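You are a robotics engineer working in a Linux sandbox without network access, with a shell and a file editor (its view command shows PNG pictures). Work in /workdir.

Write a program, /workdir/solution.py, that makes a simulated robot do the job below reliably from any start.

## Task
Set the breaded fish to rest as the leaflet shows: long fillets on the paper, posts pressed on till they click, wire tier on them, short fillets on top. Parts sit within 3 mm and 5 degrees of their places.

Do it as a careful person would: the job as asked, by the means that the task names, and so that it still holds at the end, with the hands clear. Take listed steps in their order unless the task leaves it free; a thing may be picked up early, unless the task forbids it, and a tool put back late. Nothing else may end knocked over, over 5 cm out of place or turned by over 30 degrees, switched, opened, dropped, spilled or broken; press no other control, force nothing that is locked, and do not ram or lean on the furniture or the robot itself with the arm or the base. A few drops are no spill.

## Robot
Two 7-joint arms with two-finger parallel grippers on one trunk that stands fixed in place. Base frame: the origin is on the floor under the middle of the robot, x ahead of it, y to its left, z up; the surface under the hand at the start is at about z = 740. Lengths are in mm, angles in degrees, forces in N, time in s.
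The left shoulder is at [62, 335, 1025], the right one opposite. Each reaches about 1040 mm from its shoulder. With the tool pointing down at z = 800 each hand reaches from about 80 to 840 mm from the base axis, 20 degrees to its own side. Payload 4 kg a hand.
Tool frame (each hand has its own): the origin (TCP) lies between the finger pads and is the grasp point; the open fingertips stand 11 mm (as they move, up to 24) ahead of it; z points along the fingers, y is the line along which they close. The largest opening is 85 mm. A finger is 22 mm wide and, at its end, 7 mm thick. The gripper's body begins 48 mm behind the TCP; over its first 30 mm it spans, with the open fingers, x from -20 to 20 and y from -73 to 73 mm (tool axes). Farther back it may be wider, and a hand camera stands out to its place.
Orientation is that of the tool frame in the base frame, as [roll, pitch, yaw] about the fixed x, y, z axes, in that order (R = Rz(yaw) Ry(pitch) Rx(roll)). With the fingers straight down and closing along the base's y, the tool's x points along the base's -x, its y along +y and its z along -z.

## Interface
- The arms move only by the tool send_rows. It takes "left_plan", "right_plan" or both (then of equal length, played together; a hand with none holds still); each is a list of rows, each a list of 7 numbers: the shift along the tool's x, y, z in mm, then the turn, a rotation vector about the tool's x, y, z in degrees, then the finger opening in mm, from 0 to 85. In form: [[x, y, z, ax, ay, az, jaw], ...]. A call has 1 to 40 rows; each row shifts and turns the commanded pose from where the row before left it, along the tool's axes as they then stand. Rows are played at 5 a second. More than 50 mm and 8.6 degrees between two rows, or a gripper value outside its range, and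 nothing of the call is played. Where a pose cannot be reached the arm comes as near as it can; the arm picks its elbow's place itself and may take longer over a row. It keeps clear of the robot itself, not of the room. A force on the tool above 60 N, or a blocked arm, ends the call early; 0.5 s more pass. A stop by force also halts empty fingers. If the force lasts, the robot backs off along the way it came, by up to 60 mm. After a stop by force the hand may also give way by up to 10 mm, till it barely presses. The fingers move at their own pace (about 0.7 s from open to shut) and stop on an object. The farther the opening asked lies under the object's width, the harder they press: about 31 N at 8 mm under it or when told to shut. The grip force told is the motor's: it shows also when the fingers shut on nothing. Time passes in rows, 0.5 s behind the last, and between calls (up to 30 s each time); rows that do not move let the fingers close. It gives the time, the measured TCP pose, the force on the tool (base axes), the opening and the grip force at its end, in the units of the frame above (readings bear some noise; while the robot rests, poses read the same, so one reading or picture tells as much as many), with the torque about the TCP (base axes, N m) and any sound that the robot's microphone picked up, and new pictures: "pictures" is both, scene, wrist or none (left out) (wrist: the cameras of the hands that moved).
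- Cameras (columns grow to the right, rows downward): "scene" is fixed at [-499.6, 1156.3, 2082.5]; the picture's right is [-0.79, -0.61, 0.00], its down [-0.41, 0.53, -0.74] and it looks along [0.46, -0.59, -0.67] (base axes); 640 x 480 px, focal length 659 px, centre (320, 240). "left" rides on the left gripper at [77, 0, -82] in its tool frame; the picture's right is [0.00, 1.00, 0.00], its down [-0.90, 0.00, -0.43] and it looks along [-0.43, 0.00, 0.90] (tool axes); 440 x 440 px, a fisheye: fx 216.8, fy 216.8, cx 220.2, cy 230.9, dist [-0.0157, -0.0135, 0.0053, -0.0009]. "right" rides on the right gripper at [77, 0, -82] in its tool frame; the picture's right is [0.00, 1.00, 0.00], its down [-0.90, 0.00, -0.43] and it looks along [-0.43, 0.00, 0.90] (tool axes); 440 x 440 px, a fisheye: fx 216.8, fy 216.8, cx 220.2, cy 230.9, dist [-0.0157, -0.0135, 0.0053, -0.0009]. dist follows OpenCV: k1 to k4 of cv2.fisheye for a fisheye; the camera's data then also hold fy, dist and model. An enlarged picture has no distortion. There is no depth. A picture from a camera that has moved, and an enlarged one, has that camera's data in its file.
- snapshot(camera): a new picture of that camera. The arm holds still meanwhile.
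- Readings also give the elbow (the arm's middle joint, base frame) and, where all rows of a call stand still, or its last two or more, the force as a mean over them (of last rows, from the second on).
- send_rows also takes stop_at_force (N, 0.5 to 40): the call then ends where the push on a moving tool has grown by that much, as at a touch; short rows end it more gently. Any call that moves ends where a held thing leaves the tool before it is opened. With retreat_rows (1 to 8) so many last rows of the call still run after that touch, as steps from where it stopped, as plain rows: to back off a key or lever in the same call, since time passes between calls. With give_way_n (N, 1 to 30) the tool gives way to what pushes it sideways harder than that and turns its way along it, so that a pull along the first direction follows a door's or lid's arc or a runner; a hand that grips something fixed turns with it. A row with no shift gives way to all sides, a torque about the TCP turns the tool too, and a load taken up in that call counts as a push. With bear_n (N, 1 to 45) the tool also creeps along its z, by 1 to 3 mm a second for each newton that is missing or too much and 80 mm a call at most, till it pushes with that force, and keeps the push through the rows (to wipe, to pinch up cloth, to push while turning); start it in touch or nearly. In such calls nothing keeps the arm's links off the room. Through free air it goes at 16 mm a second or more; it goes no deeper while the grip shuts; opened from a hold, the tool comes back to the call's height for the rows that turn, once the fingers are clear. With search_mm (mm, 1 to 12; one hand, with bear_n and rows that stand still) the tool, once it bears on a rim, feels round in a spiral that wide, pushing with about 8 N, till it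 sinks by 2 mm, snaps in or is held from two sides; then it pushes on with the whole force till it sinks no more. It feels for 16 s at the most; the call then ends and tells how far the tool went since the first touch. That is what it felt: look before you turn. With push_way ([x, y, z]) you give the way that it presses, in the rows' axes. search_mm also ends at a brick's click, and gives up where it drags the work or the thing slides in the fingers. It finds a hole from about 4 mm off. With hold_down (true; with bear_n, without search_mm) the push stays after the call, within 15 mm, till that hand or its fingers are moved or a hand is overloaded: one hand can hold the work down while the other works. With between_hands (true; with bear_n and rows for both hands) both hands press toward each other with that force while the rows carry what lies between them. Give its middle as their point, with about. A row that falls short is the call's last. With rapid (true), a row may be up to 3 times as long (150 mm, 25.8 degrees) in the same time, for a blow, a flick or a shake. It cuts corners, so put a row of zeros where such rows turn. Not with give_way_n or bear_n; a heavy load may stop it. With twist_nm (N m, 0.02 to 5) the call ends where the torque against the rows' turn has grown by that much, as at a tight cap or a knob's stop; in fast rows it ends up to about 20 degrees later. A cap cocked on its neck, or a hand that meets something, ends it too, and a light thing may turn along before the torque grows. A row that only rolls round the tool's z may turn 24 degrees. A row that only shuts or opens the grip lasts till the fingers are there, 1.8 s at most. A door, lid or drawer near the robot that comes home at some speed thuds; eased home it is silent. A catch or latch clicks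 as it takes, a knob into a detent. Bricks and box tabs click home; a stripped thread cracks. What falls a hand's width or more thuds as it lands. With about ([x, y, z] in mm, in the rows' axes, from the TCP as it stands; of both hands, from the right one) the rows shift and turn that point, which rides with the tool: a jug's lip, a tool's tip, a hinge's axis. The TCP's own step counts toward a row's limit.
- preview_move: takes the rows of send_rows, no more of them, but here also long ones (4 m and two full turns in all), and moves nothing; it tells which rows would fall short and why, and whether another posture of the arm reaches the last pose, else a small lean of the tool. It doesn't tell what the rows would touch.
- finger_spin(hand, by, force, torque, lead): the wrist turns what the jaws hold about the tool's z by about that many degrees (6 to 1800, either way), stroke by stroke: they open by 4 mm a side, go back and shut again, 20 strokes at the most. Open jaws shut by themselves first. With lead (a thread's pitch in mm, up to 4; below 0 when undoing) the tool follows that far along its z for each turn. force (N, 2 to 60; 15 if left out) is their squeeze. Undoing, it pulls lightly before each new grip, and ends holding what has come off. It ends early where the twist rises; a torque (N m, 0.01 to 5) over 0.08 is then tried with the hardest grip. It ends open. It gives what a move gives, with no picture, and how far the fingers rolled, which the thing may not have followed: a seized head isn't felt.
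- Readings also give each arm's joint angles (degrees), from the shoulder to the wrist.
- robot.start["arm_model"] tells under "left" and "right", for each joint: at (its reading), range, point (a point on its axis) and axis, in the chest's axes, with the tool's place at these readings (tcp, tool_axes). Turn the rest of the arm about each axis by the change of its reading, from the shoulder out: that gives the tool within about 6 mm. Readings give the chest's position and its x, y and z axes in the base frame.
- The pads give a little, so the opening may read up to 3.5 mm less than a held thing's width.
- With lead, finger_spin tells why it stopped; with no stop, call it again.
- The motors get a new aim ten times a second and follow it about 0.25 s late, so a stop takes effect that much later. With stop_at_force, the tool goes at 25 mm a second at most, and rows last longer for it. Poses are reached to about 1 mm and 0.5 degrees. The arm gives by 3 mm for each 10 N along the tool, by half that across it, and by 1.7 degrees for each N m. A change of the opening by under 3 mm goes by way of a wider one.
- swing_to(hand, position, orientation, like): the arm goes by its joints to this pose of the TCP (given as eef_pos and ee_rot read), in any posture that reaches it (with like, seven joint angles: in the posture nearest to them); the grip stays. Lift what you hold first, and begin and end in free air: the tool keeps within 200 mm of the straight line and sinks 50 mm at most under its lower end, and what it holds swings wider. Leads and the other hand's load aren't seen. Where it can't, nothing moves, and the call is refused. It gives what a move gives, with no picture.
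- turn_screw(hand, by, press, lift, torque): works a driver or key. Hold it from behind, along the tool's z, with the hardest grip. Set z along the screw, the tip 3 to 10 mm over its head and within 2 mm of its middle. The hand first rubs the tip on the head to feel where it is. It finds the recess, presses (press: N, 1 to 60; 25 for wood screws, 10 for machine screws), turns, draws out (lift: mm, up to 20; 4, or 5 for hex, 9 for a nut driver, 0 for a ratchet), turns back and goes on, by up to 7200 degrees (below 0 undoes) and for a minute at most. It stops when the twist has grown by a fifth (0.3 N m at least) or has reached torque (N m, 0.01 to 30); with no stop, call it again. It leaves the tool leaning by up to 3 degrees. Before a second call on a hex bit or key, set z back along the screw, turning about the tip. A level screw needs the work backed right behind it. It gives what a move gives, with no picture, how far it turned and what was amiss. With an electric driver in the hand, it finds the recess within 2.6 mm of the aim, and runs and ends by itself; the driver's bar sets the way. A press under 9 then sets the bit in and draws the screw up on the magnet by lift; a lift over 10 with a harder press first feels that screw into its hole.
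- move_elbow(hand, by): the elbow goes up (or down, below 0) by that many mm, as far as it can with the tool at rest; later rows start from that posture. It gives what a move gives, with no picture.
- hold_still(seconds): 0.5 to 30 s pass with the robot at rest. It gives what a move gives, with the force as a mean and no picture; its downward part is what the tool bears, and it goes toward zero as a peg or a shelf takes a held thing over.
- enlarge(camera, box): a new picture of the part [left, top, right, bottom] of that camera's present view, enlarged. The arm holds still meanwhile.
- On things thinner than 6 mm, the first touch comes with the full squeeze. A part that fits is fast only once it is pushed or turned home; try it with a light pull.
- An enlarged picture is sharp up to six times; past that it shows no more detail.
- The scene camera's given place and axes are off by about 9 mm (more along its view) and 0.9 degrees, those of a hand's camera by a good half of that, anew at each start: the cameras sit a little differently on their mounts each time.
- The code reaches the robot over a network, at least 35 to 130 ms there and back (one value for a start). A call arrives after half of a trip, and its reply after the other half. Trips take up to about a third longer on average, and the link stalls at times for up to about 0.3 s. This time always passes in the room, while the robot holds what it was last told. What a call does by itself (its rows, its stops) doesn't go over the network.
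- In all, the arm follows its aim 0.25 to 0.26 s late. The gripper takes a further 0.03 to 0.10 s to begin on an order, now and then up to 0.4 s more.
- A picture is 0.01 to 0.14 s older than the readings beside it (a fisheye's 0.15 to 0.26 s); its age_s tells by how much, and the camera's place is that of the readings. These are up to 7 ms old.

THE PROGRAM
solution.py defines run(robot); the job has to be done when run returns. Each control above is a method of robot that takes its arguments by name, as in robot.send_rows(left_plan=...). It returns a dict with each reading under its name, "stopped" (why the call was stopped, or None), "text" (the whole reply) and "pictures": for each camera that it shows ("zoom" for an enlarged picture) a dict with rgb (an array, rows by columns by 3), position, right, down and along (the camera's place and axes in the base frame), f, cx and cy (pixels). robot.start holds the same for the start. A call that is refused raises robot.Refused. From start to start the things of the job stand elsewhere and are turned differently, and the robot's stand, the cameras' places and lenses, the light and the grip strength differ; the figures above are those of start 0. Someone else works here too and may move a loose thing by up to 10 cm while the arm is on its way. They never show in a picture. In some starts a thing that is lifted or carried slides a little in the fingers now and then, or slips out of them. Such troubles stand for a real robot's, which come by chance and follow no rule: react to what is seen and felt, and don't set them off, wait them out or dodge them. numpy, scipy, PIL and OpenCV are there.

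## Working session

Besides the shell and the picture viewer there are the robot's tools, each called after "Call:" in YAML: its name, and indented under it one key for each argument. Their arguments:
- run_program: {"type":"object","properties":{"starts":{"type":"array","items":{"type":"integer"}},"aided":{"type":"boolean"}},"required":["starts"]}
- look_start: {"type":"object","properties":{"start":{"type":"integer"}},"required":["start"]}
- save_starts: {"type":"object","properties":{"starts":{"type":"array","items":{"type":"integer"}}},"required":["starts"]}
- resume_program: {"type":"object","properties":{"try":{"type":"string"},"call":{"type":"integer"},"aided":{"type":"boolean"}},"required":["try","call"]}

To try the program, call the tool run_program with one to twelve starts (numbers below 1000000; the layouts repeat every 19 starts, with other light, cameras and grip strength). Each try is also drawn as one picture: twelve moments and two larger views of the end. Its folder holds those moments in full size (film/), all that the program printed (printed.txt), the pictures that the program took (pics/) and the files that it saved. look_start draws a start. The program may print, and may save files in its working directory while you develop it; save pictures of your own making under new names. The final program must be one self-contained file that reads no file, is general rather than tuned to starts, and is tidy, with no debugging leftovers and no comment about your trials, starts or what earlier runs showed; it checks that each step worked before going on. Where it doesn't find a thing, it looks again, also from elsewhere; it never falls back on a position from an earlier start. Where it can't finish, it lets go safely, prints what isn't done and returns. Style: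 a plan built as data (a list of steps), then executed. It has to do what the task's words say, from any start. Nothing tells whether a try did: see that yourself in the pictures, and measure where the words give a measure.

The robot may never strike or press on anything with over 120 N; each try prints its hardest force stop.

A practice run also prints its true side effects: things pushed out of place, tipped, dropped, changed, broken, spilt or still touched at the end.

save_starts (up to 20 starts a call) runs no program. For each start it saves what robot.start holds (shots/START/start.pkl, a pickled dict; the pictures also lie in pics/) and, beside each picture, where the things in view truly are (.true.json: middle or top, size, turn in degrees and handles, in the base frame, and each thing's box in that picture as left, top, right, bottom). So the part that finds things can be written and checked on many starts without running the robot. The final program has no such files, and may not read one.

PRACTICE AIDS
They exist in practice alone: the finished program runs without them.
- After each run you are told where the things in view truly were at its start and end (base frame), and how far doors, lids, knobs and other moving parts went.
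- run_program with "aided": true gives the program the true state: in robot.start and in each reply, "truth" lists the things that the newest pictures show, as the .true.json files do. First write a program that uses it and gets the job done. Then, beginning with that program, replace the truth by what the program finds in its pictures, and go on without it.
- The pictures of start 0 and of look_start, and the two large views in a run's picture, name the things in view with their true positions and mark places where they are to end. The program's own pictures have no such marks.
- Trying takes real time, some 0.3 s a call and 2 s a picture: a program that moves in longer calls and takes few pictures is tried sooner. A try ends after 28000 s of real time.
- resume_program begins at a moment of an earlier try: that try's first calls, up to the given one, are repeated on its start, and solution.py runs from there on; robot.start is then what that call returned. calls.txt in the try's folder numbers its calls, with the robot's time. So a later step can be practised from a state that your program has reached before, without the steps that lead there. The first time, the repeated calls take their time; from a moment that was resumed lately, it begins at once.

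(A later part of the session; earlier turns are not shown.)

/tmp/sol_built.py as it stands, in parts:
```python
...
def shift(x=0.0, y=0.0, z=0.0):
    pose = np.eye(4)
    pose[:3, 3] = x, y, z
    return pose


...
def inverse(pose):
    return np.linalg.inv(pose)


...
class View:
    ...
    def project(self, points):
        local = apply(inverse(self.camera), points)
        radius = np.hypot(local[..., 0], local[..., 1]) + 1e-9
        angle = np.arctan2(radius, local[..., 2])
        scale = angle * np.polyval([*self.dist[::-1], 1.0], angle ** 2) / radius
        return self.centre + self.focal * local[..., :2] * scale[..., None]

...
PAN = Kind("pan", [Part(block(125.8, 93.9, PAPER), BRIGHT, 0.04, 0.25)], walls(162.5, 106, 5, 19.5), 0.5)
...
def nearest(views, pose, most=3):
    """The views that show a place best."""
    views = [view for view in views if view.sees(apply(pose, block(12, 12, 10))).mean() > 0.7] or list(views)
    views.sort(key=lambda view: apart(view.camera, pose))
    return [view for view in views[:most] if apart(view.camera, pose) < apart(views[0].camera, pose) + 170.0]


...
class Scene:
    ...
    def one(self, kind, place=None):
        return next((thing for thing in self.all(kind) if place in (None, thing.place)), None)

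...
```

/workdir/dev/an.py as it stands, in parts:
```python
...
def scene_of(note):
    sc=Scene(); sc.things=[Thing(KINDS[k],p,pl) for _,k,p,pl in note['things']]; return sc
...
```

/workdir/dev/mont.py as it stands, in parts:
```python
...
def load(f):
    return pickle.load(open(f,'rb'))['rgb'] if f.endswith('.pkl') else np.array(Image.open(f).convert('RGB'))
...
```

```bash
cd /workdir/dev; cat g_plan.py
```

```text
# ---------------------------------------------------------------- choosing how to grip

@dataclass
class Move:
    """One way to take a thing to a spot on the pan."""
    arm: Arm
    grip: np.ndarray  # the tool's pose in the thing's frame
    jaw: float        # the opening with which the fingers come down
    spot: np.ndarray  # where it goes, in the frame of the pan
    cost: float
    final: bool = True


LET_GO = {LONG: 46.0, SHORT: 46.0, POST: 40.0, TIER: 34.0}
TURNS = [turn(z=yaw) for yaw in range(0, 360, 15)]


@cache
def fillet_grips(kind):
    """The grips across a fillet: cost, the tool's pose and the opening, the best first."""
    options = []
    for yaw, lean, along, jaw in itertools.product((90, -90), (0, 14, -14, 26, -26), (0, 1, -1, 2, -2), (58, 52, 47)):
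        tool, tip = pointing(yaw, lean), fingertip(kind.width)
        height = 2.3 - apply(tool, block(11, 0, tip))[:, 2].min()
        middle = along * kind.boxes[-1, 1, 1] / 6.0 - 2.0
        grip = shift(0.0, middle - (tip - 7.0) * tool[1, 2], height) @ tool
        options.append((abs(lean) / 6 + 1.2 * along ** 2 + (58 - jaw) / 5, grip, float(jaw)))
    return sorted(options, key=lambda option: option[0])


class Planner:
    """Works out how one thing can be moved among the others as they stand."""

    def __init__(self, scene, arms, thing):
        self.scene, self.arms, self.thing = scene, arms, thing
        self.pan, self.ceiling = scene.one(PAN).pose, scene.ceiling
        self.tight, self.wide = scene.relief(thing, 0.8), scene.relief(thing, 4.0)

    def hover(self, pose, grip):
        """The tool's pose when the thing has been lifted over everything."""
        return raised(pose @ grip, max(self.ceiling - pose[2, 3], 55.0))

    def usable(self, arm, pose, grip, jaw, relief=None):
        """Whether the hand can come straight down to this grip on the thing at this pose."""
        tool = pose @ grip
        return (all(apart(tool, other.park) > 280.0 for other in self.arms if other is not arm)
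                and all(sum(mismatch(tool, snag)) > 6.0 for snag in self.scene.snags)
                and (relief or self.tight).admits(tool, jaw) and arm.room(tool, self.hover(pose, grip)) > 0.0)

    def crowding(self, pose):
        return self.wide.hits(apply(raised(pose, 1.0), self.thing.kind.cloud))

    def best(self, place):
        """The next move of the thing toward a place, or None."""
        goal = self.scene.spot(self.thing.kind, place)
        return {POST: self.post_move, TIER: self.tier_move}.get(self.thing.kind, self.fillet_route)(goal)

    def fillet_move(self, pose, spot):
        target, let_go = self.pan @ spot, LET_GO[self.thing.kind]
        if self.crowding(target):
            return None
        for cost, grip, jaw in fillet_grips(self.thing.kind):
            if self.tight.admits(pose @ grip, jaw) and self.tight.admits(target @ grip, let_go):
                arms = [arm for arm in self.arms
                        if self.usable(arm, pose, grip, jaw) and self.usable(arm, target, grip, let_go)]
                if arms:
                    return Move(arms[0], grip, jaw, spot, cost + (not self.wide.admits(pose @ grip, jaw)))
        return None

    def fillet_route(self, goal):
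        """Straight to the goal, or else to a free place from which the fillet can be passed on."""
        move, step = self.fillet_move(self.thing.pose, goal), (self.pan @ goal - self.thing.pose)[:3, 3]
        if not move and 2.0 < np.linalg.norm(step) < 45.0:
            move = self.slide(shift(*step[:2]) @ self.thing.pose)
        for number, yaw in itertools.product((3, 2, 1, 0), (0.0, 180.0)):
            stop = self.scene.spot(self.thing.kind, number) @ turn(z=yaw)
            if not move and self.fillet_move(self.pan @ stop, goal):
                move = self.fillet_move(self.thing.pose, stop)
                move = move and replace(move, cost=move.cost + 20.0, final=False)
        return move

    def aside(self):
        """A move to a free place in the tray, or None."""
        tray = inverse(self.pan) @ self.scene.one(TRAY).pose
        for x, y, yaw in itertools.product((-80, -15, 50, 100), (80, 0, -80), (0, 180)):
            spot = tray @ flat(x, y, LINER, yaw)
            move = self.fillet_move(self.thing.pose, spot)
            if move and self.wide.admits(self.pan @ spot @ move.grip, 60.0):
                return replace(move, final=False)
        return None

    def drag(self):
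        """How to slide a hemmed-in fillet to where the fingers fit round it, or None."""
        pose, grips = self.thing.pose, [grip for _, grip, _ in fillet_grips(self.thing.kind)[:2]]
        tray, now = self.scene.one(TRAY).pose, self.crowding(pose)
        foremost = min(tray[0, 3] - TABLE_EDGE + 30.0, pose[0, 3] - 2.5)
        for distance in (25.0, 45.0, 70.0, 100.0, 140.0, 190.0, 240.0):
            options = []
            for rotation in TURNS:
                step = distance * (tray @ rotation)[:3, 1]
                end = shift(*step) @ pose
                if end[0, 3] > foremost and any(self.wide.admits(end @ grip, 60.0) for grip in grips):
                    way = [self.crowding(shift(*(share * step)) @ pose) for share in np.arange(1, 9) / 8]
                    if max(way) <= 1.2 * now:
                        options.append((sum(way), end))
            move = self.slide(*(end for _, end in sorted(options, key=lambda option: option[0])))
            if move:
                return move
        return None

    def slide(self, *ends):
        """How a fingertip on its back can slide the fillet to one of these poses, or None."""
        pose = self.thing.pose
        for lean, end, arm, yaw in itertools.product((0, 20, -20), ends, self.arms, (90, -90, 0, 180)):
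            grip = shift(0.0, -4.0, 20.0) @ pointing(yaw, lean) @ shift(z=-fingertip(0.0))
            if self.usable(arm, pose, grip, 0.0) and self.usable(arm, end, grip, 0.0):
                return Move(arm, grip, 0.0, inverse(self.pan) @ end, 40.0 + apart(pose, end), False)
        return None

    def post_move(self, stud):
        """A post may be turned about its own axis; a fallen one is gripped askew and so stood up."""
        pose = self.thing.pose
        floor = self.scene.support(*pose[:2, 3]) + 0.8
        if self.thing.fallen:
            floor = max(floor, apply(pose, 27.5 * UP)[2] - 9.5)
            skyward = np.degrees(np.arctan2(pose[2, 1], pose[2, 0]))
            turns, leans = (turn(z=skyward), turn(z=skyward + 180.0)), (35.0, 45.0, -25.0, 55.0, -35.0, 65.0)
            ways = itertools.product((30.0, 22.0, 40.0), (13.0, 18.0, 22.0), (36.0, 28.0), [self.tight])
        else:
            turns, leans = TURNS, (0.0, 12.0, 22.0, -12.0, 32.0)
            ways = (37.0, 11.0, 48.0, self.wide), (37.0, 11.0, 34.0, self.tight), (45.0, 11.0, 30.0, self.tight)
        for lean, (height, back, jaw, relief), arm in itertools.product(leans, ways, self.arms):
            tool = pointing(0.0, lean)
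            hold = shift(*(height * UP - back * tool[:3, 2])) @ tool
            grips = [rotation @ hold for rotation in turns]
            grips = [grip for grip in grips if self.usable(arm, pose, grip, jaw, relief)
                     and apply(pose @ grip, block(11, 0, fingertip(POST.width)))[:, 2].min() > floor]
            ends = [stud @ rotation @ hold for rotation in TURNS * bool(grips)
                    if self.usable(arm, self.pan @ stud @ rotation, hold, LET_GO[POST], self.wide)]
            if ends:
                first = np.array([arm.posture(pose @ grip) for grip in grips])[:, None]
                last = np.array([arm.posture(self.pan @ end) for end in ends])[None]
                effort = (np.abs(first[..., 1] - arm.joints[6]) + np.abs(last[..., 1] - first[..., 1])) / 20.0
                effort -= np.minimum(first[..., 0], 15.0) + np.minimum(last[..., 0], 15.0)
                grip, end = np.unravel_index(effort.argmin(), effort.shape)
                cost = abs(lean) / 6 + apart(pose, self.pan @ stud) / 100 - tilt_of(pose)
                return Move(arm, grips[grip], jaw, ends[end] @ inverse(grips[grip]), cost)
        return None

    def tier_move(self, seat):
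        """The tier is held by either handle and may go on either way round."""
        pose, options = self.thing.pose, []
        for arm, x, yaw, lean, way in itertools.product(self.arms, (-140, 140), (90, -90), (0, 15, -15, 28, -28), (0, 180)):
            tool, spot = pointing(yaw, lean), seat @ turn(z=way)
            grip = shift(x, 0.0, 36.0) @ tool
            if all(self.usable(arm, at, grip, 40.0, self.wide) for at in (pose, self.pan @ spot)):
                start, end = (raised(self.hover(at, grip), 25.0) for at in (pose, self.pan @ spot))
                swing = abs(arm.sweep(start, end, arm.posture(start)[1]))
                room = arm.room(*arm.way(start, end, inverse(grip)))
                far_side = max(-arm.outward * (end[1, 3] - self.pan[1, 3]), 0.0)
                options.append(Move(arm, grip, 40.0, spot, swing / 20 + abs(lean) / 3 - min(room, 10.0) + far_side / 10))
        return min(options, key=lambda move: move.cost, default=None)
```

```bash
cd /workdir/dev; cat h_job.py
```

```text
# ---------------------------------------------------------------- doing the job

# Where the hands look from: x, y, z, yaw and lean. The close rounds take turns for what the first one missed.
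FIRST_ROUND = [
    (400, -465, 960, 20, 0), (580, -465, 1000, 180, 15), (580, -220, 1000, 180, 15), (400, -220, 960, -20, 0),
    (400, 570, 960, -5, 0), (580, 560, 1000, 180, 15), (580, 300, 1000, 180, 15), (580, 40, 1000, 180, 15),
    (400, 40, 960, 0, 0), (410, 350, 960, 43, 0)]
SIDESTEPS = [(0, 0, 0, 0, 0), (-30, 70, 20, 0, 0), (-30, 140, -10, 0, 0)]
CLOSE_ROUNDS = [[(x, y, 910, yaw, 15) for y in range(first, 600, 160) for x in xs]
                for first, xs, yaw in ((-410, (350, 510, 670), 90), (-490, (310, 460, 610), -90))]
OVERLOOK = shift(400.0, -260.0, 1060.0) @ pointing(60.0)  # where the right hand ends, while the left one is parked
NEAR = 50.0  # the height of the last look before the fingers go down
DROOP = 3.0  # by about this angle the tier sags when it hangs by one handle


class Lost(Trouble):
    """A thing is not where it should be; the table has to be looked over again."""


@dataclass
class Held:
    arm: Arm
    thing: Thing      # its pose is where it was taken from
    load: np.ndarray  # its pose in the tool frame

    @property
    def gone(self):
        return self.arm.width < self.thing.kind.width - 7.0

    @property
    def handles(self):
        """Of the tier: the frames of the held handle and of the far one in the tool frame, x toward the far one."""
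        near = self.load @ turn(z=180.0 * (inverse(self.load)[0, 3] > 0.0)) @ shift(-140.0, 0.0, 36.0)
        return near, near @ shift(x=280.0)

    def dip(self, angle):
        """The turn about the held handle, in the tool frame, that lowers the far end of the tier."""
        return self.handles[0] @ turn(y=angle) @ inverse(self.handles[0])


class Job:
    """The steps of the job. Each returns whether its aim is now met, and may be called again."""

    def __init__(self, robot):
        readings = dict(robot.start)
        self.arms = [Arm(robot, side, readings) for side in ("right", "left")]
        self.scene, self.views, self.held = Scene(), [], None
        self.sidesteps, self.close_rounds = itertools.cycle(SIDESTEPS), itertools.cycle(CLOSE_ROUNDS)
        self.lost = False     # whether the table has to be looked over again
        self.brushed = False  # whether the tier may have moved the pan or the long fillets
        self.shelf = None     # where the tier lay before it was first taken

    # -- moving

    def holds(self, arm):
        return self.held if self.held and self.held.arm is arm else None

    def other(self, arm):
        return self.arms[arm is self.arms[0]]

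    def surroundings(self, arm):
        """The scene that an arm has to keep clear of, with what the other arm holds."""
        held = self.holds(self.other(arm))
        return Scene(self.scene.things + ([Thing(held.thing.kind, held.arm.pose @ held.load)] if held else []))

    def travel(self, arm, goal):
        """Take the hand, and what it holds, over all things and round the leaflet to a pose."""
        held = self.holds(arm)
        cloud, load = hand_cloud(round(max(arm.jaw, arm.width))), held and held.load
        if held:
            cloud = np.concatenate([cloud, apply(load, held.thing.kind.cloud)])
        tier = held and held.thing.kind is TIER
        manner = dict(pace=20.0 if tier else 30.0 if held else 45.0, load=load, mind=self.mind_tier if tier else None)
        if apart(arm.aim, goal) < 15.0 and mismatch(arm.aim, goal)[1] < 12.0:
            return arm.move(goal, **manner)
        scene, other = self.surroundings(arm), self.other(arm)
        relief, ceiling = scene.relief(spare=5.0), scene.ceiling + (20.0 if tier else 0.0)

        def lifted(pose):
            return raised(pose, max(ceiling - apply(pose, cloud)[:, 2].min(), 0.0))

        ends = [lifted(arm.aim), lifted(goal)]
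        upright = ends if tier else [lifted(shift(*end[:3, 3]) @ pointing(yaw_of(end))) for end in ends]
        routes = []
        for share, (extra, middles) in itertools.product((0.0, 0.25, 0.5, 0.8), ((0.0, ends), (0.1, upright))):
            vias = [shift(*(share * ([440.0, 150.0 * arm.outward] - pose[:2, 3])), 30.0 * share) @ pose
                    for pose in middles]
            route = [ends[0], *vias, ends[1]]
            way = [pose for start, end in legs(route) for pose in arm.way(start, end, load)[1:]][:-1]
            if not any(relief.hits(apply(pose, cloud)) for pose in way):
                pinch = min([0.0] + [min(arm.room(pose), arm.gap(pose, other, other.aim) - 170.0) for pose in way])
                routes.append((pinch - share - extra, route))
                if pinch == 0.0:
                    break
        if not routes:
            raise Trouble(f"no free way for the {arm.side} hand")
        stops = [arm.aim, *max(routes, key=lambda route: route[0])[1], goal]
        arm.move(*(end for _, end in legs(stops)), **manner)

    def go(self, arm, goal):
        """Travel once the other arm, if it is idle, is out of the way."""
        other = self.other(arm)
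        if not self.holds(other) and apart(other.aim, other.park) > 20.0:
            self.park(other)
        self.travel(arm, goal)

    def park(self, arm):
        self.travel(arm, arm.park)
        arm.straighten()

    def free(self, arm, poses):
        """Those of the poses at which the hand can stand in free air."""
        scene, other = self.surroundings(arm), self.other(arm)
        relief, lowest = scene.relief(spare=12.0), scene.ceiling + (55.0 if self.holds(arm) else 15.0)
        waiting = other.aim if self.holds(other) else other.park
        return [pose for pose in poses if pose[2, 3] > lowest and arm.room(pose) > 2.0
                and arm.gap(pose, other, waiting) > 240.0 and relief.admits(pose, OPEN)]

    def look(self, arm, pose):
        if not self.holds(arm):
            arm.jaw = OPEN
        self.go(arm, pose)
        return arm.snapshot()

    # -- looking

    def look_round(self, stations):
        views = []
        for x, y, z, yaw, lean in stations:
            arm = self.arms[int(y > 0)]
            views += [self.look(arm, pose) for pose in self.free(arm, [shift(x, y, z) @ pointing(yaw, lean)])]
        return views

    def get_ready(self):
        for arm in self.arms:
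            arm.jaw = OPEN
            arm.straighten()
            self.park(arm)
        return True

    def find_fixtures(self):
        """Find the pan and the leaflet, roughly; where that fails, the next try looks from a little aside."""
        self.views = self.look_round(np.add(FIRST_ROUND, next(self.sidesteps)))
        for kind in (PAN, LEAFLET):
            if not self.scene.find_large(kind, self.views):
                raise Trouble(f"the {kind.name} was not found")
        leaflet = self.scene.one(LEAFLET)
        leaflet.pose = leaflet.pose @ shift(y=-15.0)  # a margin, till the cameras are calibrated
        return True

    def views_round(self, arm, point, count):
        """Views of a point in ways that differ as much as may be."""
        aims = point, point + 80.0 * unit((arm.shoulder - point) * [1, 1, 0])
        looks = itertools.product(aims, range(0, 360, 30), (-12, 5, 22, 40), (210, 260, 320))
        poses = self.free(arm, [arm.looking(*look) for look in looks])
        if len(poses) < count:
            raise Trouble("there is no place to look from")
        cameras = np.array(poses) @ arm.eye
        marks = np.hstack([cameras[:, :3, 0], cameras[:, :3, 3] / [250.0, 250.0, 80.0]])
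        chosen = [cameras[:, 2, 2].argmin()]
        while len(chosen) < count:
            chosen.append(np.linalg.norm(marks[:, None] - marks[chosen], axis=2).min(1).argmax())
        return [self.look(arm, poses[index]) for index in sorted(chosen, key=lambda i: arm.posture(poses[i])[1])]

    def calibrate_camera(self, number):
        arm, pan = self.arms[number], self.scene.one(PAN)
        views = self.views_round(arm, apply(pan.pose, PAPER * UP), 8)
        earlier = [view for view in self.views if view.arm is arm and apart(view.camera, pan.pose) < 350.0]
        if not calibrate(arm, earlier + views, pan):
            self.views = []
            self.scene.find_large(PAN, views[-2:], around(pan.pose, 330.0))
            raise Trouble("the views of the pan do not agree")
        return True

    def find_parts(self):
        """Find the parts that are not yet on the stand, looking again from nearer for what is missing."""
        scene = self.scene
        views, self.views = self.views or self.look_round(FIRST_ROUND), []
        scene.take_stock(views, strict=True)
        if scene.missing:
            scene.take_stock(views + self.look_round(next(self.close_rounds)), strict=False)
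        if scene.missing:
            print("Not in sight: " + ", ".join(kind.name for kind in scene.missing))
        self.lost = False
        return not scene.missing

    def side_views(self, arm, point, distances=(280, 340)):
        """Two views of a point from directions well apart."""
        looks = itertools.product(range(0, 360, 30), (-15, 10, 35, 55), distances)
        poses = self.free(arm, [arm.looking(point, *look) for look in looks])
        if len(poses) < 2:
            raise Trouble("there is no place to look from")
        sights = np.array([(pose @ arm.eye)[:3, 2] for pose in poses])
        rolls = np.array([arm.posture(pose)[1] for pose in poses])
        effort = 3.0 * np.abs(sights @ sights.T - 0.7) + sights[:, 2] + sights[:, None, 2]
        effort += (np.abs(rolls - arm.joints[6])[:, None] + np.abs(rolls - rolls[:, None])) / 900.0
        return [self.look(arm, poses[index]) for index in np.unravel_index(effort.argmin(), effort.shape)]

    def watch(self, thing, arm):
        """Bring a thing's pose up to date, from where the hand is or else from higher up. Returns the views."""
        views = [arm.snapshot()]
        if not self.scene.confirm(thing, views):
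            views = self.side_views(arm, thing.pose[:3, 3])
            if not self.scene.follow(thing, views):
                raise self.give_up(thing)
        return views

    def give_up(self, thing):
        self.scene.things.remove(thing)
        self.scene.doubted.append(thing)
        return Lost(f"a {thing.kind.name} is not where it was")

    def check_stand(self, arm, views):
        """See by the pan, or by the tier once that is on, that the stand has not moved; else measure it anew."""
        scene = self.scene
        mark = scene.one(TIER, 0) or scene.one(PAN)
        known = mark.pose
        pose, quality = scene.refit(mark, views, 4.0)
        if quality > mark.kind.sure and stray(mark.kind, pose, known) < 2.5:
            pose = towards(known, known, pose, 0.15)
        elif scene.follow(mark, self.side_views(arm, known[:3, 3])):
            scene.confirm(mark, self.views_round(arm, mark.pose[:3, 3], 4))
            pose, mark.pose = mark.pose, known
        else:
            raise Trouble(f"the {mark.kind.name} is not to be seen")
        if mark.kind is TIER and stray(TIER, pose, known) < 5.0:
            mark.pose = pose
        else:
            scene.move_stand(pose @ inverse(known))

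    # -- taking and setting down

    def choose(self, kind, place):
        """The part for a place and its next move."""
        scene = self.scene
        things = [thing for thing in scene.all(kind) if thing.place == place]
        things = things or [thing for thing in scene.all(kind) if thing.place is None]
        if not things:
            raise Lost(f"no {kind.name} is in sight")
        planners = [Planner(scene, self.arms, thing) for thing in things]
        options = [(planner.best(place), planner.thing) for planner in planners]
        if kind in FILLETS and not any(move for move, _ in options):
            options = [(planner.drag(), planner.thing) for planner in planners]
        options = [option for option in options if option[0]]
        if not options:
            raise Lost(f"the hands cannot get at a {kind.name}")
        in_the_way = [thing for thing in things if thing.propped or scene.one(PAN).covers(thing.pose[:3, 3], 175, 120)]
        return min(options, key=lambda option: option[0].cost - 30.0 * (option[1] in in_the_way))

    def approach(self, thing, move):
        """Bring the hand over its grip, looking on the way. False if the move no longer suits what is seen."""
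        scene, arm, planned = self.scene, move.arm, thing.pose
        views = self.side_views(arm, planned[:3, 3], (200, 250)) if thing.fallen else []
        for height in (max(scene.ceiling - planned[2, 3], NEAR) + 20.0, NEAR):
            arm.jaw = move.jaw
            self.go(arm, raised(thing.pose @ move.grip, height))
            views += self.watch(thing, arm)
            distance, angle = mismatch(planned, thing.pose)
            if distance > 8.0 or angle > 10.0 or not scene.relief(thing, 0.0).admits(thing.pose @ move.grip, move.jaw):
                return False
        if thing.kind not in FILLETS:
            pose, quality = scene.refit(thing, views, 4.0)
            thing.pose = pose if quality > thing.kind.sure - 0.1 else thing.pose
        if apart(arm.aim, thing.pose @ move.grip) > 5.0:
            arm.jaw = move.jaw
            self.go(arm, raised(thing.pose @ move.grip, NEAR))
        arm.ease(thing.pose @ move.grip, (40.0, 32.0))
        return True

    def take(self, thing, move):
        """Grip the thing and lift it. False if the move has to be planned anew."""
        arm, kind = move.arm, thing.kind
        if not self.approach(thing, move):
            return False
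        tool = thing.pose @ move.grip
        if arm.lower(arm.pose[2, 3] - tool[2, 3], 5.0)["stopped"]:
            if arm.pose[2, 3] > tool[2, 3] + 3.0:
                self.scene.snags.append(tool)
                raise Lost("the fingers came down on something")
            arm.move(raised(arm.aim, 3.5))
        arm.grip(max(kind.width - 16.0, 0.0))
        if abs(arm.width - kind.width) > 6.0:
            raise Lost(f"the fingers did not close on a {kind.name}")
        self.scene.things.remove(thing)
        self.held = Held(arm, thing, inverse(arm.pose) @ thing.pose)
        if kind is POST:
            self.held.load[1, 3] = 0.0
        if kind is TIER:
            self.held.load = self.held.dip(DROOP) @ self.held.load
        arm.move(raised(arm.aim, 25.0), pace=10.0)
        if arm.weight > (7.0 if kind is TIER else 3.0):
            self.scene.snags.append(tool)
            raise Lost(f"something else came up with a {kind.name}")
        return True

    def see_load(self, views, reach=8.0):
        """Measure how the thing lies in the fingers."""
        arm, kind, load = self.held.arm, self.held.thing.kind, self.held.load
        if self.held.gone:
            raise Lost(f"a {kind.name} slipped out of the fingers")
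        if kind is POST:
            tool, quality = fit([replace(FOOT, points=apply(load, FOOT.points))], arm.pose, views, (0, 1), 6.0)
            pose = tool @ load
        else:
            pose, quality = self.scene.refit(Thing(kind, arm.pose @ load), views, reach)
        if quality > kind.sure:
            self.held.load = inverse(arm.pose) @ pose
        elif kind is TIER:
            raise Trouble("the tier does not hang as it should")

    def carry(self, spot, height):
        """Bring the load to a height over a spot on the pan."""
        self.go(self.held.arm, raised(self.over(spot), height))

    def over(self, spot):
        """The tool's pose that puts the load on a spot on the pan."""
        return self.scene.one(PAN).pose @ spot @ inverse(self.held.load)

    def show(self, spot):
        """Hold the load high over a spot, and measure both it and the pan."""
        self.carry(spot, max(self.scene.ceiling - TABLE - spot[2, 3], NEAR))
        views = [self.held.arm.snapshot()]
        self.see_load(views)
        self.check_stand(self.held.arm, views)

    def let_go(self, place):
        """Open the fingers, lift the hand and note where the thing was left."""
        arm, thing = self.held.arm, self.held.thing
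        thing.pose, thing.place, self.held = arm.pose @ self.held.load, place, None
        self.scene.things.append(thing)
        arm.grip(LET_GO[thing.kind])
        arm.move(raised(arm.aim, NEAR), pace=15.0)
        return thing

    # -- fillets

    def drag(self, fillet, move):
        """Slide a fillet along with a fingertip on its back."""
        arm, step = move.arm, (self.scene.one(PAN).pose @ move.spot - fillet.pose)[:3, 3]
        if self.approach(fillet, move):
            if not arm.lower(40.0, 3.0)["stopped"]:
                raise Lost("the fingers did not find the fillet")
            start, count = arm.pose, int(np.linalg.norm(step) / 4.0) + 1
            arm.bear(4.0, [step * max(i, 0) / count for i in range(-2, count + 1)])
            fillet.pose = shift(*(arm.pose - start)[:2, 3]) @ fillet.pose
            arm.move(raised(arm.aim, 2 * NEAR), pace=20.0)
            arm.grip(OPEN)
            self.watch(fillet, arm)

    def move_fillet(self, fillet, move, place):
        arm = move.arm
        if not move.jaw:
            return self.drag(fillet, move)
        if not self.take(fillet, move):
            return
        self.show(move.spot)
        self.carry(move.spot, 20.0)
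        self.see_load([arm.snapshot()])
        arm.ease(self.over(move.spot), (13.0, 8.0, 4.0))
        if not arm.lower(12.0, 3.0)["stopped"]:
            raise Lost("the fillet did not come to rest where it should")
        self.let_go(place if move.final else None)
        fillet.laid += move.final
        fillet.pose = flat(*fillet.pose[:2, 3], TABLE + move.spot[2, 3], yaw_of(fillet.pose))
        arm.jaw = OPEN
        arm.move(raised(arm.aim, 25.0))
        self.watch(fillet, arm)

    def sits(self, fillet, slack):
        """Whether a fillet is where it belongs, with more to spare the less often it has been laid."""
        if not fillet:
            return False
        distance, angle = mismatch(fillet.pose, self.scene.one(PAN).pose @ self.scene.spot(fillet.kind, fillet.place))
        return distance < min(1.1 + 0.3 * fillet.laid + slack, 2.5) and angle < 3.2

    def lay_fillet(self, kind, place, slack=0.0):
        if not self.sits(self.scene.one(kind, place), slack):
            move, fillet = self.choose(kind, place)
            self.move_fillet(fillet, move, place)
        return self.sits(self.scene.one(kind, place), slack)

    def check_fillets(self, kind):
        """Look once more at a whole layer, and lay again what has moved."""
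        pan = self.scene.one(PAN)
        arm = min(self.arms, key=lambda each: apart(each.aim, pan.pose))
        views = self.side_views(arm, apply(pan.pose, self.scene.spot(kind, 0)[2, 3] * UP), (220, 270))
        self.check_stand(arm, views)
        for fillet in self.scene.all(kind):
            if not self.scene.follow(fillet, views):
                raise self.give_up(fillet)
        return all(self.lay_fillet(kind, place, 0.7) for place in range(len(SLOTS)))

    def make_room(self):
        """Take short fillets that the stand would hem in over to the tray."""
        scene = self.scene
        stand = [(POST, number) for number in range(len(STUDS))] + [(TIER, 0)]
        built = Scene(Thing(kind, scene.one(PAN).pose @ scene.spot(kind, place), place) for kind, place in stand)
        built.things += scene.all(PAN, TRAY, LEAFLET, SHORT)
        for fillet in scene.all(SHORT):
            middle = fillet.pose[:3, 3]
            near = scene.one(PAN).covers(middle, 250, 190) and not scene.one(TRAY).covers(middle, 157, 170)
            if near and not Planner(built, self.arms, fillet).best(3):
                planner = Planner(scene, self.arms, fillet)
                move = planner.aside() or planner.drag()
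                if move:
                    self.move_fillet(fillet, move, None)
                    return False
        return True

    # -- posts

    def push_home(self, stud):
        """Lower the held post on its stud and press. True once it has clicked, or holds against a light pull."""
        arm, seat = self.held.arm, self.over(stud)
        self.carry(stud, 32.0)
        arm.ease(seat, (26.0, 21.0, 18.0))
        told = arm.lower(24.0, 4.0)["text"]
        if arm.pose[2, 3] > seat[2, 3] + 6.0:
            told += arm.bear(12.0, np.zeros((5, 3)), search_mm=6.0)["text"]
        for force in (18.0, 28.0):
            if "snap" not in told and arm.pose[2, 3] < seat[2, 3] + 6.0:
                told += arm.bear(force, np.zeros((4, 3)))["text"]
        return "snap" in told or bool(arm.lower(-6.0, 2.5)["stopped"])

    def press_post(self, place):
        move, post = self.choose(POST, place)
        if not self.take(post, move):
            return False
        for _ in range(3):
            self.show(shift(*(-0.8 * move.spot[:2, 3])) @ move.spot)
            if self.push_home(move.spot):
                self.let_go(place)
                post.pose = self.scene.one(PAN).pose @ move.spot
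                return True
        raise Trouble("a post did not click")

    # -- the tier

    def mind_tier(self):
        """Where the tier has swung down, roll the hand after it till the pads lie flat, and lift it level again."""
        held, swings = self.held, 0
        arm, level, far = held.arm, held.arm.aim, held.handles[1] @ shift(z=-36.0)
        while swings < 3 and not held.gone and (arm.width > TIER.width + 1.3 or arm.torque < 0.25):
            swings += 1
            for _ in range(12):
                pads_flat = arm.width < TIER.width + 0.3
                arm.move(arm.aim @ held.dip(3.0))
                if pads_flat:
                    break
            backed_off = shift(*(1.3 * ((arm.aim - level) @ far)[:2, 3]), 15.0) @ level
            arm.move(backed_off, level, pace=8.0, load=far)
        if swings:
            raise Trouble("the tier swung down in the fingers")

    def uncover(self):
        """Check the pan and the long fillets again, after taking the tier back if it lies over them."""
        pan, tier = self.scene.one(PAN), self.scene.one(TIER)
        if not tier:
            raise Lost("the tier is not in sight")
        if apart(tier.pose, pan.pose) > 250.0 or apart(tier.pose, self.shelf) < 40.0:
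            self.brushed = not self.check_fillets(LONG)
            return
        move = Planner(self.scene, self.arms, tier).tier_move(inverse(pan.pose) @ self.shelf)
        self.brushed = bool(move)
        if move and self.take(tier, move):
            tier.pose = pan.pose @ move.spot
            self.put_back()

    def seat_tier(self):
        """One hand carries the tier by a handle while the other one watches its far end."""
        if self.brushed:
            self.uncover()
            return False
        move, tier = self.choose(TIER, 0)
        arm, other, seat = move.arm, self.other(move.arm), self.scene.one(PAN).pose @ move.spot
        self.shelf = tier.pose if self.shelf is None else self.shelf
        if not self.take(tier, move):
            return False
        self.brushed = True
        self.carry(move.spot, NEAR)
        far_end = (arm.pose @ self.held.handles[1])[:3, 3]
        self.see_load(self.side_views(other, far_end, (220, 280)) + [arm.snapshot()], 14.0)
        self.travel(arm, raised(self.over(move.spot), 36.0))
        self.see_load([other.snapshot(), arm.snapshot()])
        arm.ease(self.over(move.spot), (31.0, 27.0, 24.0))
        arm.lower(30.0, 6.0)
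        self.let_go(None)
        views = [arm.snapshot()] + self.side_views(other, far_end - NEAR * UP, (220, 280))
        tier.pose, quality = self.scene.refit(Thing(TIER, seat), views, 12.0)
        distance, angle = mismatch(tier.pose, seat)
        if quality < TIER.sure or distance > 3.5 or angle > 2.5:
            raise Lost("the tier does not sit on the posts")
        tier.pose, tier.place = flat(*tier.pose[:2, 3], seat[2, 3], yaw_of(tier.pose)), 0
        return True

    # -- ending and recovering

    def hands_clear(self):
        self.go(self.arms[0], OVERLOOK)
        return True

    def put_back(self):
        """Set what is held down where it came from, or, if the way there fails, where the hand is."""
        held = self.held
        for _ in range(4):
            if not held.gone:
                with suppress(Trouble, held.arm.robot.Refused):
                    self.go(held.arm, raised(held.thing.pose, 25.0) @ inverse(held.load))
                    break
        if held.gone:
            self.lost, self.held = True, None
        else:
            held.arm.lower(held.arm.pose[2, 3] - TABLE - 15.0, 4.0)
            self.let_go(None)

    def recover(self):
        """Put back what is held, open the fingers and lift the hands."""
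        if self.held:
            self.put_back()
        for arm in self.arms:
            if arm.pose[2, 3] < self.scene.ceiling + 25.0:
                arm.grip(arm.width + 8.0 * (arm.jaw < arm.width - 3.0))
                arm.move(raised(arm.aim, self.scene.ceiling + 30.0 - arm.pose[2, 3]), pace=20.0)
            if arm.flipped:
                arm.move(raised(arm.aim, 80.0))
                arm.straighten()


@dataclass
class Step:
    aim: str
    action: object
    arguments: tuple = ()
    tries: int = 12


PLAN = [
    Step("get the arms ready", Job.get_ready),
    Step("find the pan and the leaflet", Job.find_fixtures, tries=3),
    *(Step(f"calibrate camera {number + 1} on the pan", Job.calibrate_camera, (number,), 4) for number in range(2)),
    Step("find the tray and the parts", Job.find_parts, tries=3),
    *(Step(f"lay long fillet {place + 1} on the paper", Job.lay_fillet, (LONG, place)) for place in range(4)),
    Step("check the long fillets", Job.check_fillets, (LONG,)),
    Step("make room round the pan", Job.make_room),
    *(Step(f"press post {place + 1} on till it clicks", Job.press_post, (place,)) for place in range(4)),
    Step("check the long fillets before they are covered", Job.check_fillets, (LONG,)),
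    Step("set the wire tier on the posts", Job.seat_tier, tries=20),
    *(Step(f"lay short fillet {place + 1} on the tier", Job.lay_fillet, (SHORT, place)) for place in range(4)),
    Step("check the short fillets", Job.check_fillets, (SHORT,)),
    Step("take the hands away", Job.hands_clear),
]


def carry_out(job, step, refused):
    """Try a step till its aim is met. Returns whether it is."""
    for _ in range(step.tries):
        try:
            if job.lost and step.action is not Job.find_parts:
                job.find_parts()
            if step.action(job, *step.arguments):
                return True
        except (Trouble, refused) as trouble:
            print(f"{step.aim}: {trouble}")
            job.lost |= isinstance(trouble, Lost)
            with suppress(Trouble, refused):
                job.recover()
    return False


def run(robot):
    job = Job(robot)
    for number, step in enumerate(PLAN):
        if not carry_out(job, step, robot.Refused):
            with suppress(Trouble, robot.Refused):
                job.hands_clear()
            print(f"Not done: {step.aim}, and the {len(PLAN) - number - 1} steps after it.")
            return
    print("The fish is set to rest.")
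```

```bash
cd /workdir/dev; cat an.py t_pp.py devtail.py inject3.py show.py; ls /workdir/runs | tail -12
```

```text
import sys,time,re; sys.path.insert(0,'/workdir/dev')
from off import *
from truth import things
S=build('a_core','b_arm','c_view','d_fit','e_shapes','f_scene','g_plan','h_job'); globals().update({k:v for k,v in S.__dict__.items() if not k.startswith('_') and k!='run'})
np.set_printoptions(suppress=True,precision=2,linewidth=160)
KINDS={k.name:k for k in (LONG,SHORT,PAN,TRAY,POST,TIER,LEAFLET)}
WORD={LONG:'long',SHORT:'short',PAN:'pan',TRAY:'tray',POST:'post',TIER:'tier',LEAFLET:'leaflet'}
def load(pat):
    f=sorted(glob.glob(f'/workdir/runs/{pat}/log.pkl'))[-1]; g=Log(S,f.split('/')[-2]); g.notes=pickle.load(open(f.replace('log.pkl','notes.pkl'),'rb'))
    m=[n['mounts'] for n in g.notes if n['mounts']][-1]
    for s,a in g.arms.items(): a.eye=m[s]
    g.by={v.call:v for v in g.views}; return g
def loads(pat):
    for f in sorted(glob.glob(f'/workdir/runs/{pat}/log.pkl')): yield load(f.split('/')[-2])
def scene_of(note):
    sc=Scene(); sc.things=[Thing(KINDS[k],p,pl) for _,k,p,pl in note['things']]; return sc
def draw(v,things,scale=2,gain=1.0,col=(255,0,255)):
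    im=cv2.resize(np.clip(v.rgb*gain,0,255).astype('u1'),None,fx=scale,fy=scale,interpolation=cv2.INTER_CUBIC)
    for t in things:
        for p in t.kind.parts:
            P=apply(t.pose,p.silhouette(apply(inverse(t.pose),v.camera[:3,3]),72)); P=P[v.sees(P)]
            for q in v.project(P): cv2.circle(im,tuple(np.rint((q+.5)*scale-.5).astype(int).tolist()),1,col,-1)
    cv2.putText(im,str(v.call),(5,25),0,.8,(255,255,0),2); return im
from show import *
g=load(sys.argv[1]); lo=int(sys.argv[2]); ims=[]
for n in g.notes:
    if n['name']=='take_stock' and n['calls'][1]>lo:
        views=[g.by[v[1]] for v in n['args'][0]]; sc=scene_of(n)
        T=[x for v in views for x in v.truth if 'post' in x['name'] and x['tilt']>20][0]
        P=[t for t in sc.all(POST) if t.place is None]
        print(n['calls'][1],len(views),T['centre'],[(apply(t.pose,[0,0,36]).round(),round(tilt_of(t.pose))) for t in P])
        if len(views)>10 and not ims:
            for v in nearest(views,shift(*T['centre']),6): ims.append(draw(v,P,1.5,1.3))
            break
while len(ims)%3: ims.append(ims[0]*0)
cv2.imwrite('/workdir/my/a.png',np.vstack([np.hstack(ims[i:i+3]) for i in range(0,len(ims),3)])[...,::-1])


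# ======== development only
import pickle as _pickle, time as _time, traceback as _tb
class Recorder:
    def __init__(self, robot):
        self._r=robot; self.start=robot.start; self.Refused=robot.Refused; self.log=[('start',{},self._pack(robot.start),'')]; self.tag=''; self.notes=[]
    def _pack(self,r):
        r=dict(r)
        r['pictures']={c:{**p,'rgb':cv2.imencode('.png',np.ascontiguousarray(p['rgb']))[1].tobytes()} for c,p in (r.get('pictures') or {}).items()}
        return r
    def __getattr__(self,n):
        f=getattr(self._r,n)
        def g(**k):
            r=f(**k); self.log.append((n,k,self._pack(r),self.tag)); return r
        return g
    def save(self): _pickle.dump(self.log,open('log.pkl','wb')); _pickle.dump(self.notes,open('notes.pkl','wb'))
_run=run
def run(robot):
    robot=Recorder(robot)
    def simple(x):
        if isinstance(x,Thing): return ('Thing',x.kind.name,x.pose.copy(),x.place)
        if isinstance(x,Move): return ('Move',x.arm.side,x.grip,x.jaw,x.spot,x.cost,x.final)
        if isinstance(x,Kind): return x.name
        if isinstance(x,Arm): return x.side
        if isinstance(x,View): return ('View',x.call)
        if isinstance(x,(list,tuple)): return [simple(y) for y in x]
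        return x
    v0=View.__init__
    def v1(self,*a): v0(self,*a); self.call=len(robot.log)-1
    View.__init__=v1
    jobs=[]
    def spy(cls,name,state=False):
        f=getattr(cls,name)
        def g(self,*a,**k):
            if cls is Job and not jobs: jobs.append(self)
            before=simple(a); c0=len(robot.log)-1; out='raised'; t0=_time.process_time()
            if state: robot.tag=name
            try:
                r=f(self,*a,**k); out=simple(r); return r
            except Exception as e:
                out='raised '+repr(e); raise
            finally:
                j=jobs[0] if jobs else None
                robot.notes.append(dict(name=name,calls=(c0,len(robot.log)-1),args=before,out=out,cpu=_time.process_time()-t0,
                    things=simple(j.scene.things) if j else None,held=j and j.held and (j.held.arm.side,j.held.thing.kind.name,j.held.load.copy()),mounts=j and {a.side:a.eye.copy() for a in j.arms}))
        setattr(cls,name,g); return f,g
    for st in PLAN:
        n=st.action.__name__
        if n!='g' and getattr(Job,n).__name__!='g': spy(Job,n,True)
        if n!='g': st.action=getattr(Job,n)
    for n in ('choose','take','see_load','let_go','check_stand','views_round','watch','drag','recover','approach','push_home','side_views','uncover','put_back'):
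        if hasattr(Job,n): spy(Job,n)
    for n in ('find_large','admit','take_stock'): spy(Scene,n)
    f0=fit; fits=[]
    def f1(parts,pose,views,*a,**k):
        r=f0(parts,pose,views,*a,**k); fits.append((len(robot.log)-1,[v.call for v in views],r[0],r[1])); return r
    globals()['fit']=f1; robot.notes.append(dict(name='fits',calls=(0,0),args=[],out=fits,cpu=0,things=None,held=None,mounts=None))
    c0=calibrate
    def c1(arm,views,pan):
        r=c0(arm,views,pan); robot.notes.append(dict(name='calibrate',calls=(len(robot.log)-1,)*2,args=[arm.side,len(views)],out=r,cpu=0,things=None,held=None,mounts=None)); return r
    globals()['calibrate']=c1
    try: _run(robot)
    except Exception: _tb.print_exc(file=__import__('sys').stdout)
    finally: robot.save(); print('calls',len(robot.log),'pics',sum(len(x[2]['pictures']) for x in robot.log),'t',robot.log[-1][2]['time'],'cpu',round(_time.process_time()))

# ======== development only: drops the tier near the pan, or a post, on purpose
_carry=Job.carry; _count={}
def _drop(self,spot,height):
    kind=self.held.thing.kind; arm=self.held.arm
    if not hasattr(self,'rng'):
        self.rng=np.random.default_rng(int(abs(arm.robot.start['left_eef_pos'][0]*977+arm.robot.start['right_eef_pos'][1]*131+arm.robot.start['pictures']['left']['f']*1e4)))
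        self.when={LONG:0,SHORT:0,TIER:0,POST:0}
        if self.rng.random()<.5: self.when[TIER]=1
        else: self.when[POST]=int(self.rng.integers(1,5))
    if arm.pose[2,3]-self.held.thing.pose[2,3]<90 and apart(arm.pose@self.held.load,self.held.thing.pose)<8 and self.held.thing.place is None:
        _count[kind]=_count.get(kind,0)+1
        if _count[kind]==self.when[kind]:
            share=self.rng.uniform(.45,1.0); goal=raised(self.over(spot),height); glide=arm.glide
            def cutshort(poses,mind=None):
                glide(poses[:max(1,int(len(poses)*share))])
                print('DROP',kind.name,(arm.pose@self.held.load)[:3,3].round(),'call',len(arm.robot.log))
                jaw=arm.jaw; arm.grip(kind.width+14); arm.play([arm.aim]*3); arm.grip(jaw); arm.play([arm.aim]*3)
                raise Trouble('dropped on purpose')
            arm.glide=cutshort
            try: self.go(arm,goal)
            finally: del arm.glide
    return _carry(self,spot,height)
Job.carry=_drop
from an import *
def truth_at(g,c,kind,pose):
    for i in range(c,max(c-3,-1),-1):
        T=[t for t in g.L[i][2].get('truth') or [] if WORD[kind] in t['name']]
        if T:
            mid=apply(pose,[0,0,{POST:36,TIER:21.5}.get(kind,10.5)]); t=min(T,key=lambda t:np.linalg.norm(mid-t['centre']))
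            d=(mid-t['centre']); d=d if kind is POST else turn(z=-yaw_of(pose))[:3,:3]@d
            return f"err {d.round(1)} "+('' if kind is POST else f"{wrap(yaw_of(pose)-t['yaw']):.1f}")+(f" tilt {t['tilt']}/{tilt_of(pose):.0f}" if t['tilt'] or tilt_of(pose)>1 else '')
    return 'no truth'
def show(g,lo=0,hi=1e9,only=None):
    for n in sorted(g.notes,key=lambda n:n['calls'][1]):
        c=n['calls'][1]; nm=n['name']
        if not lo<=c<=hi or nm in('admit','find_large','approach','fits') or only and nm not in only: continue
        s=''
        if nm=='choose' and not isinstance(n['out'],str):
            m,t=n['out']; s=f"{t[1]} at {t[2][:3,3].round()} {m[1]} jaw {m[3]} lean {tilt_of(m[2]@turn(y=180)):.0f} cost {m[5]:.1f} {'' if m[6] else 'NOT FINAL'}"
        elif nm=='watch':
            a=n['args'][0]; k=KINDS[a[1]]; c2=[t for t in n['things'] if t[1]==a[1]]
            if isinstance(n['out'],str): s=n['out']
            else:
                t=min(c2,key=lambda t:apart(t[2],a[2])); s=f"{a[1]} moved {(inverse(a[2])@t[2])[:3,3].round(1)} {wrap(yaw_of(t[2])-yaw_of(a[2])):.1f} "+truth_at(g,c,k,t[2])
        elif nm=='see_load' and n['held']:
            side,k,load=n['held']; tool=[v for v in g.views if v.call<=c and v.arm.side==side][-1].tool; s=f"{k} load {load[:3,3].round(1)} "+truth_at(g,c,KINDS[k],tool@load)
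        elif nm in('check_pan','check_stand','calibrate_camera'):
            s=truth_at(g,c,PAN,scene_of(n).one(PAN).pose)+f" calls {n['calls']}"
        elif nm=='take_stock': s=str([(t[1][:2],*t[2][:2,3].round().astype(int).tolist()) for t in n['things']])
        else: s=f"{[a for a in n['args'] if isinstance(a,(str,int))]} -> {n['out'] if isinstance(n['out'],(str,bool,np.bool_,float)) else ''}"
        if nm in('watch','see_load','check_pan','check_stand'): s+=' q '+' '.join([f'{f[3]:.2f}' for m in g.notes if m['name']=='fits' for f in m['out'] if f[0]==c][:3])
        print(c,f"t{g.L[c][2].get('time',0):.0f}" if 'time' in g.L[c][2] else '',nm,s)
def calls(g,lo,hi):
    for i in range(lo,hi+1):
        n,k,r,tag=g.L[i]
        if n=='snapshot': print(i,'snapshot',k['camera']); continue
        for s in ('left','right'):
            if s+'_plan' in k or k.get('hand')==s:
                extra=[l[:230] for l in r['text'].split('\n') if not re.match(r'(left|right)[_ ]|time|chest|truth',l)]
                print(i,n[:4],s[0],len(k.get(s+'_plan',[])),{a:b for a,b in k.items() if 'plan' not in a and a!='push_way'},r[s+'_eef_pos'],r[s+'_ee_rot'],'F',r[s+'_ft_force'],'w',r[s+'_grip_width'],*extra)
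if __name__=='__main__':
    g=load(sys.argv[1]); a=[int(x) for x in sys.argv[3:]]
    (calls if sys.argv[2:3]==['calls'] else show)(g,*a)
022_start91
023_start242
024_start240
024_start242
024_start243
024_start244
024_start245
024_start246
024_start247
024_start248
024_start249
024_start250
```

```bash
cd /workdir/dev; export OMP_NUM_THREADS=1 OPENBLAS_NUM_THREADS=1; cat > t_pv.py <<'E'
from show import *
ims=[]
g=load(sys.argv[1]); lo=int(sys.argv[2])
for n in g.notes:
    if n['name']=='take_stock' and n['calls'][1]>lo:
        views=[g.by[v[1]] for v in n['args'][0]]; sc=scene_of(n)
        T=[x for v in views for x in v.truth if 'post' in x['name'] and x['tilt']>20][0]
        print(T, inverse(sc.one(PAN).pose)@np.append(T['centre'],1))
        if len(views)>10:
            for v in nearest(views,shift(*T['centre']),3):
                u=v.project(np.array(T['centre'],float)).astype(int); im=np.pad(v.rgb,((70,70),(70,70),(0,0)))[u[1]:u[1]+140,u[0]:u[0]+140]
                ims.append(cv2.resize(im,None,fx=3,fy=3,interpolation=cv2.INTER_CUBIC))
            break
while len(ims)%3: ims.append(ims[0]*0)
cv2.imwrite(f'/workdir/my/pv_{sys.argv[1][-3:]}.png',np.hstack(ims)[...,::-1])
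E
for a in "024_start244 257" "024_start247 289" "024_start248 357"; do timeout 250 python3 -u t_pv.py $a; done; python3 -c "
import cv2,numpy as np
cv2.imwrite('/workdir/my/a.png',np.vstack([cv2.imread(f'/workdir/my/pv_{n}.png') for n in (244,247,248)]))"
```

```text
{'name': 'rack post', 'centre': [393.0, 164.0, 756.0], 'size': [19.0, 19.0, 72.0], 'yaw': -173.0, 'tilt': 90, 'foot_top_z': [746.0, 766.0]} [ 62.93 -65.65  16.     1.  ]
{'name': 'rack post', 'centre': [393.0, 164.0, 756.0], 'size': [19.0, 19.0, 72.0], 'yaw': -173.0, 'tilt': 90, 'foot_top_z': [746.0, 766.0]} [ 62.93 -65.65  16.     1.  ]
{'name': 'rack post', 'centre': [524.0, -14.0, 756.0], 'size': [19.0, 19.0, 72.0], 'yaw': -101.0, 'tilt': 90, 'foot_top_z': [743.0, 769.0]} [69.33 58.95 16.    1.  ]
{'name': 'rack post', 'centre': [524.0, -14.0, 756.0], 'size': [19.0, 19.0, 72.0], 'yaw': -101.0, 'tilt': 90, 'foot_top_z': [743.0, 769.0]} [69.33 58.95 16.    1.  ]
{'name': 'rack post', 'centre': [560.0, 155.0, 756.0], 'size': [19.0, 19.0, 72.0], 'yaw': 94.0, 'tilt': 90, 'foot_top_z': [742.0, 769.0]} [  0.32 -55.01  16.     1.  ]
{'name': 'rack post', 'centre': [560.0, 155.0, 756.0], 'size': [19.0, 19.0, 72.0], 'yaw': 94.0, 'tilt': 90, 'foot_top_z': [742.0, 769.0]} [  0.32 -55.01  16.     1.  ]
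```

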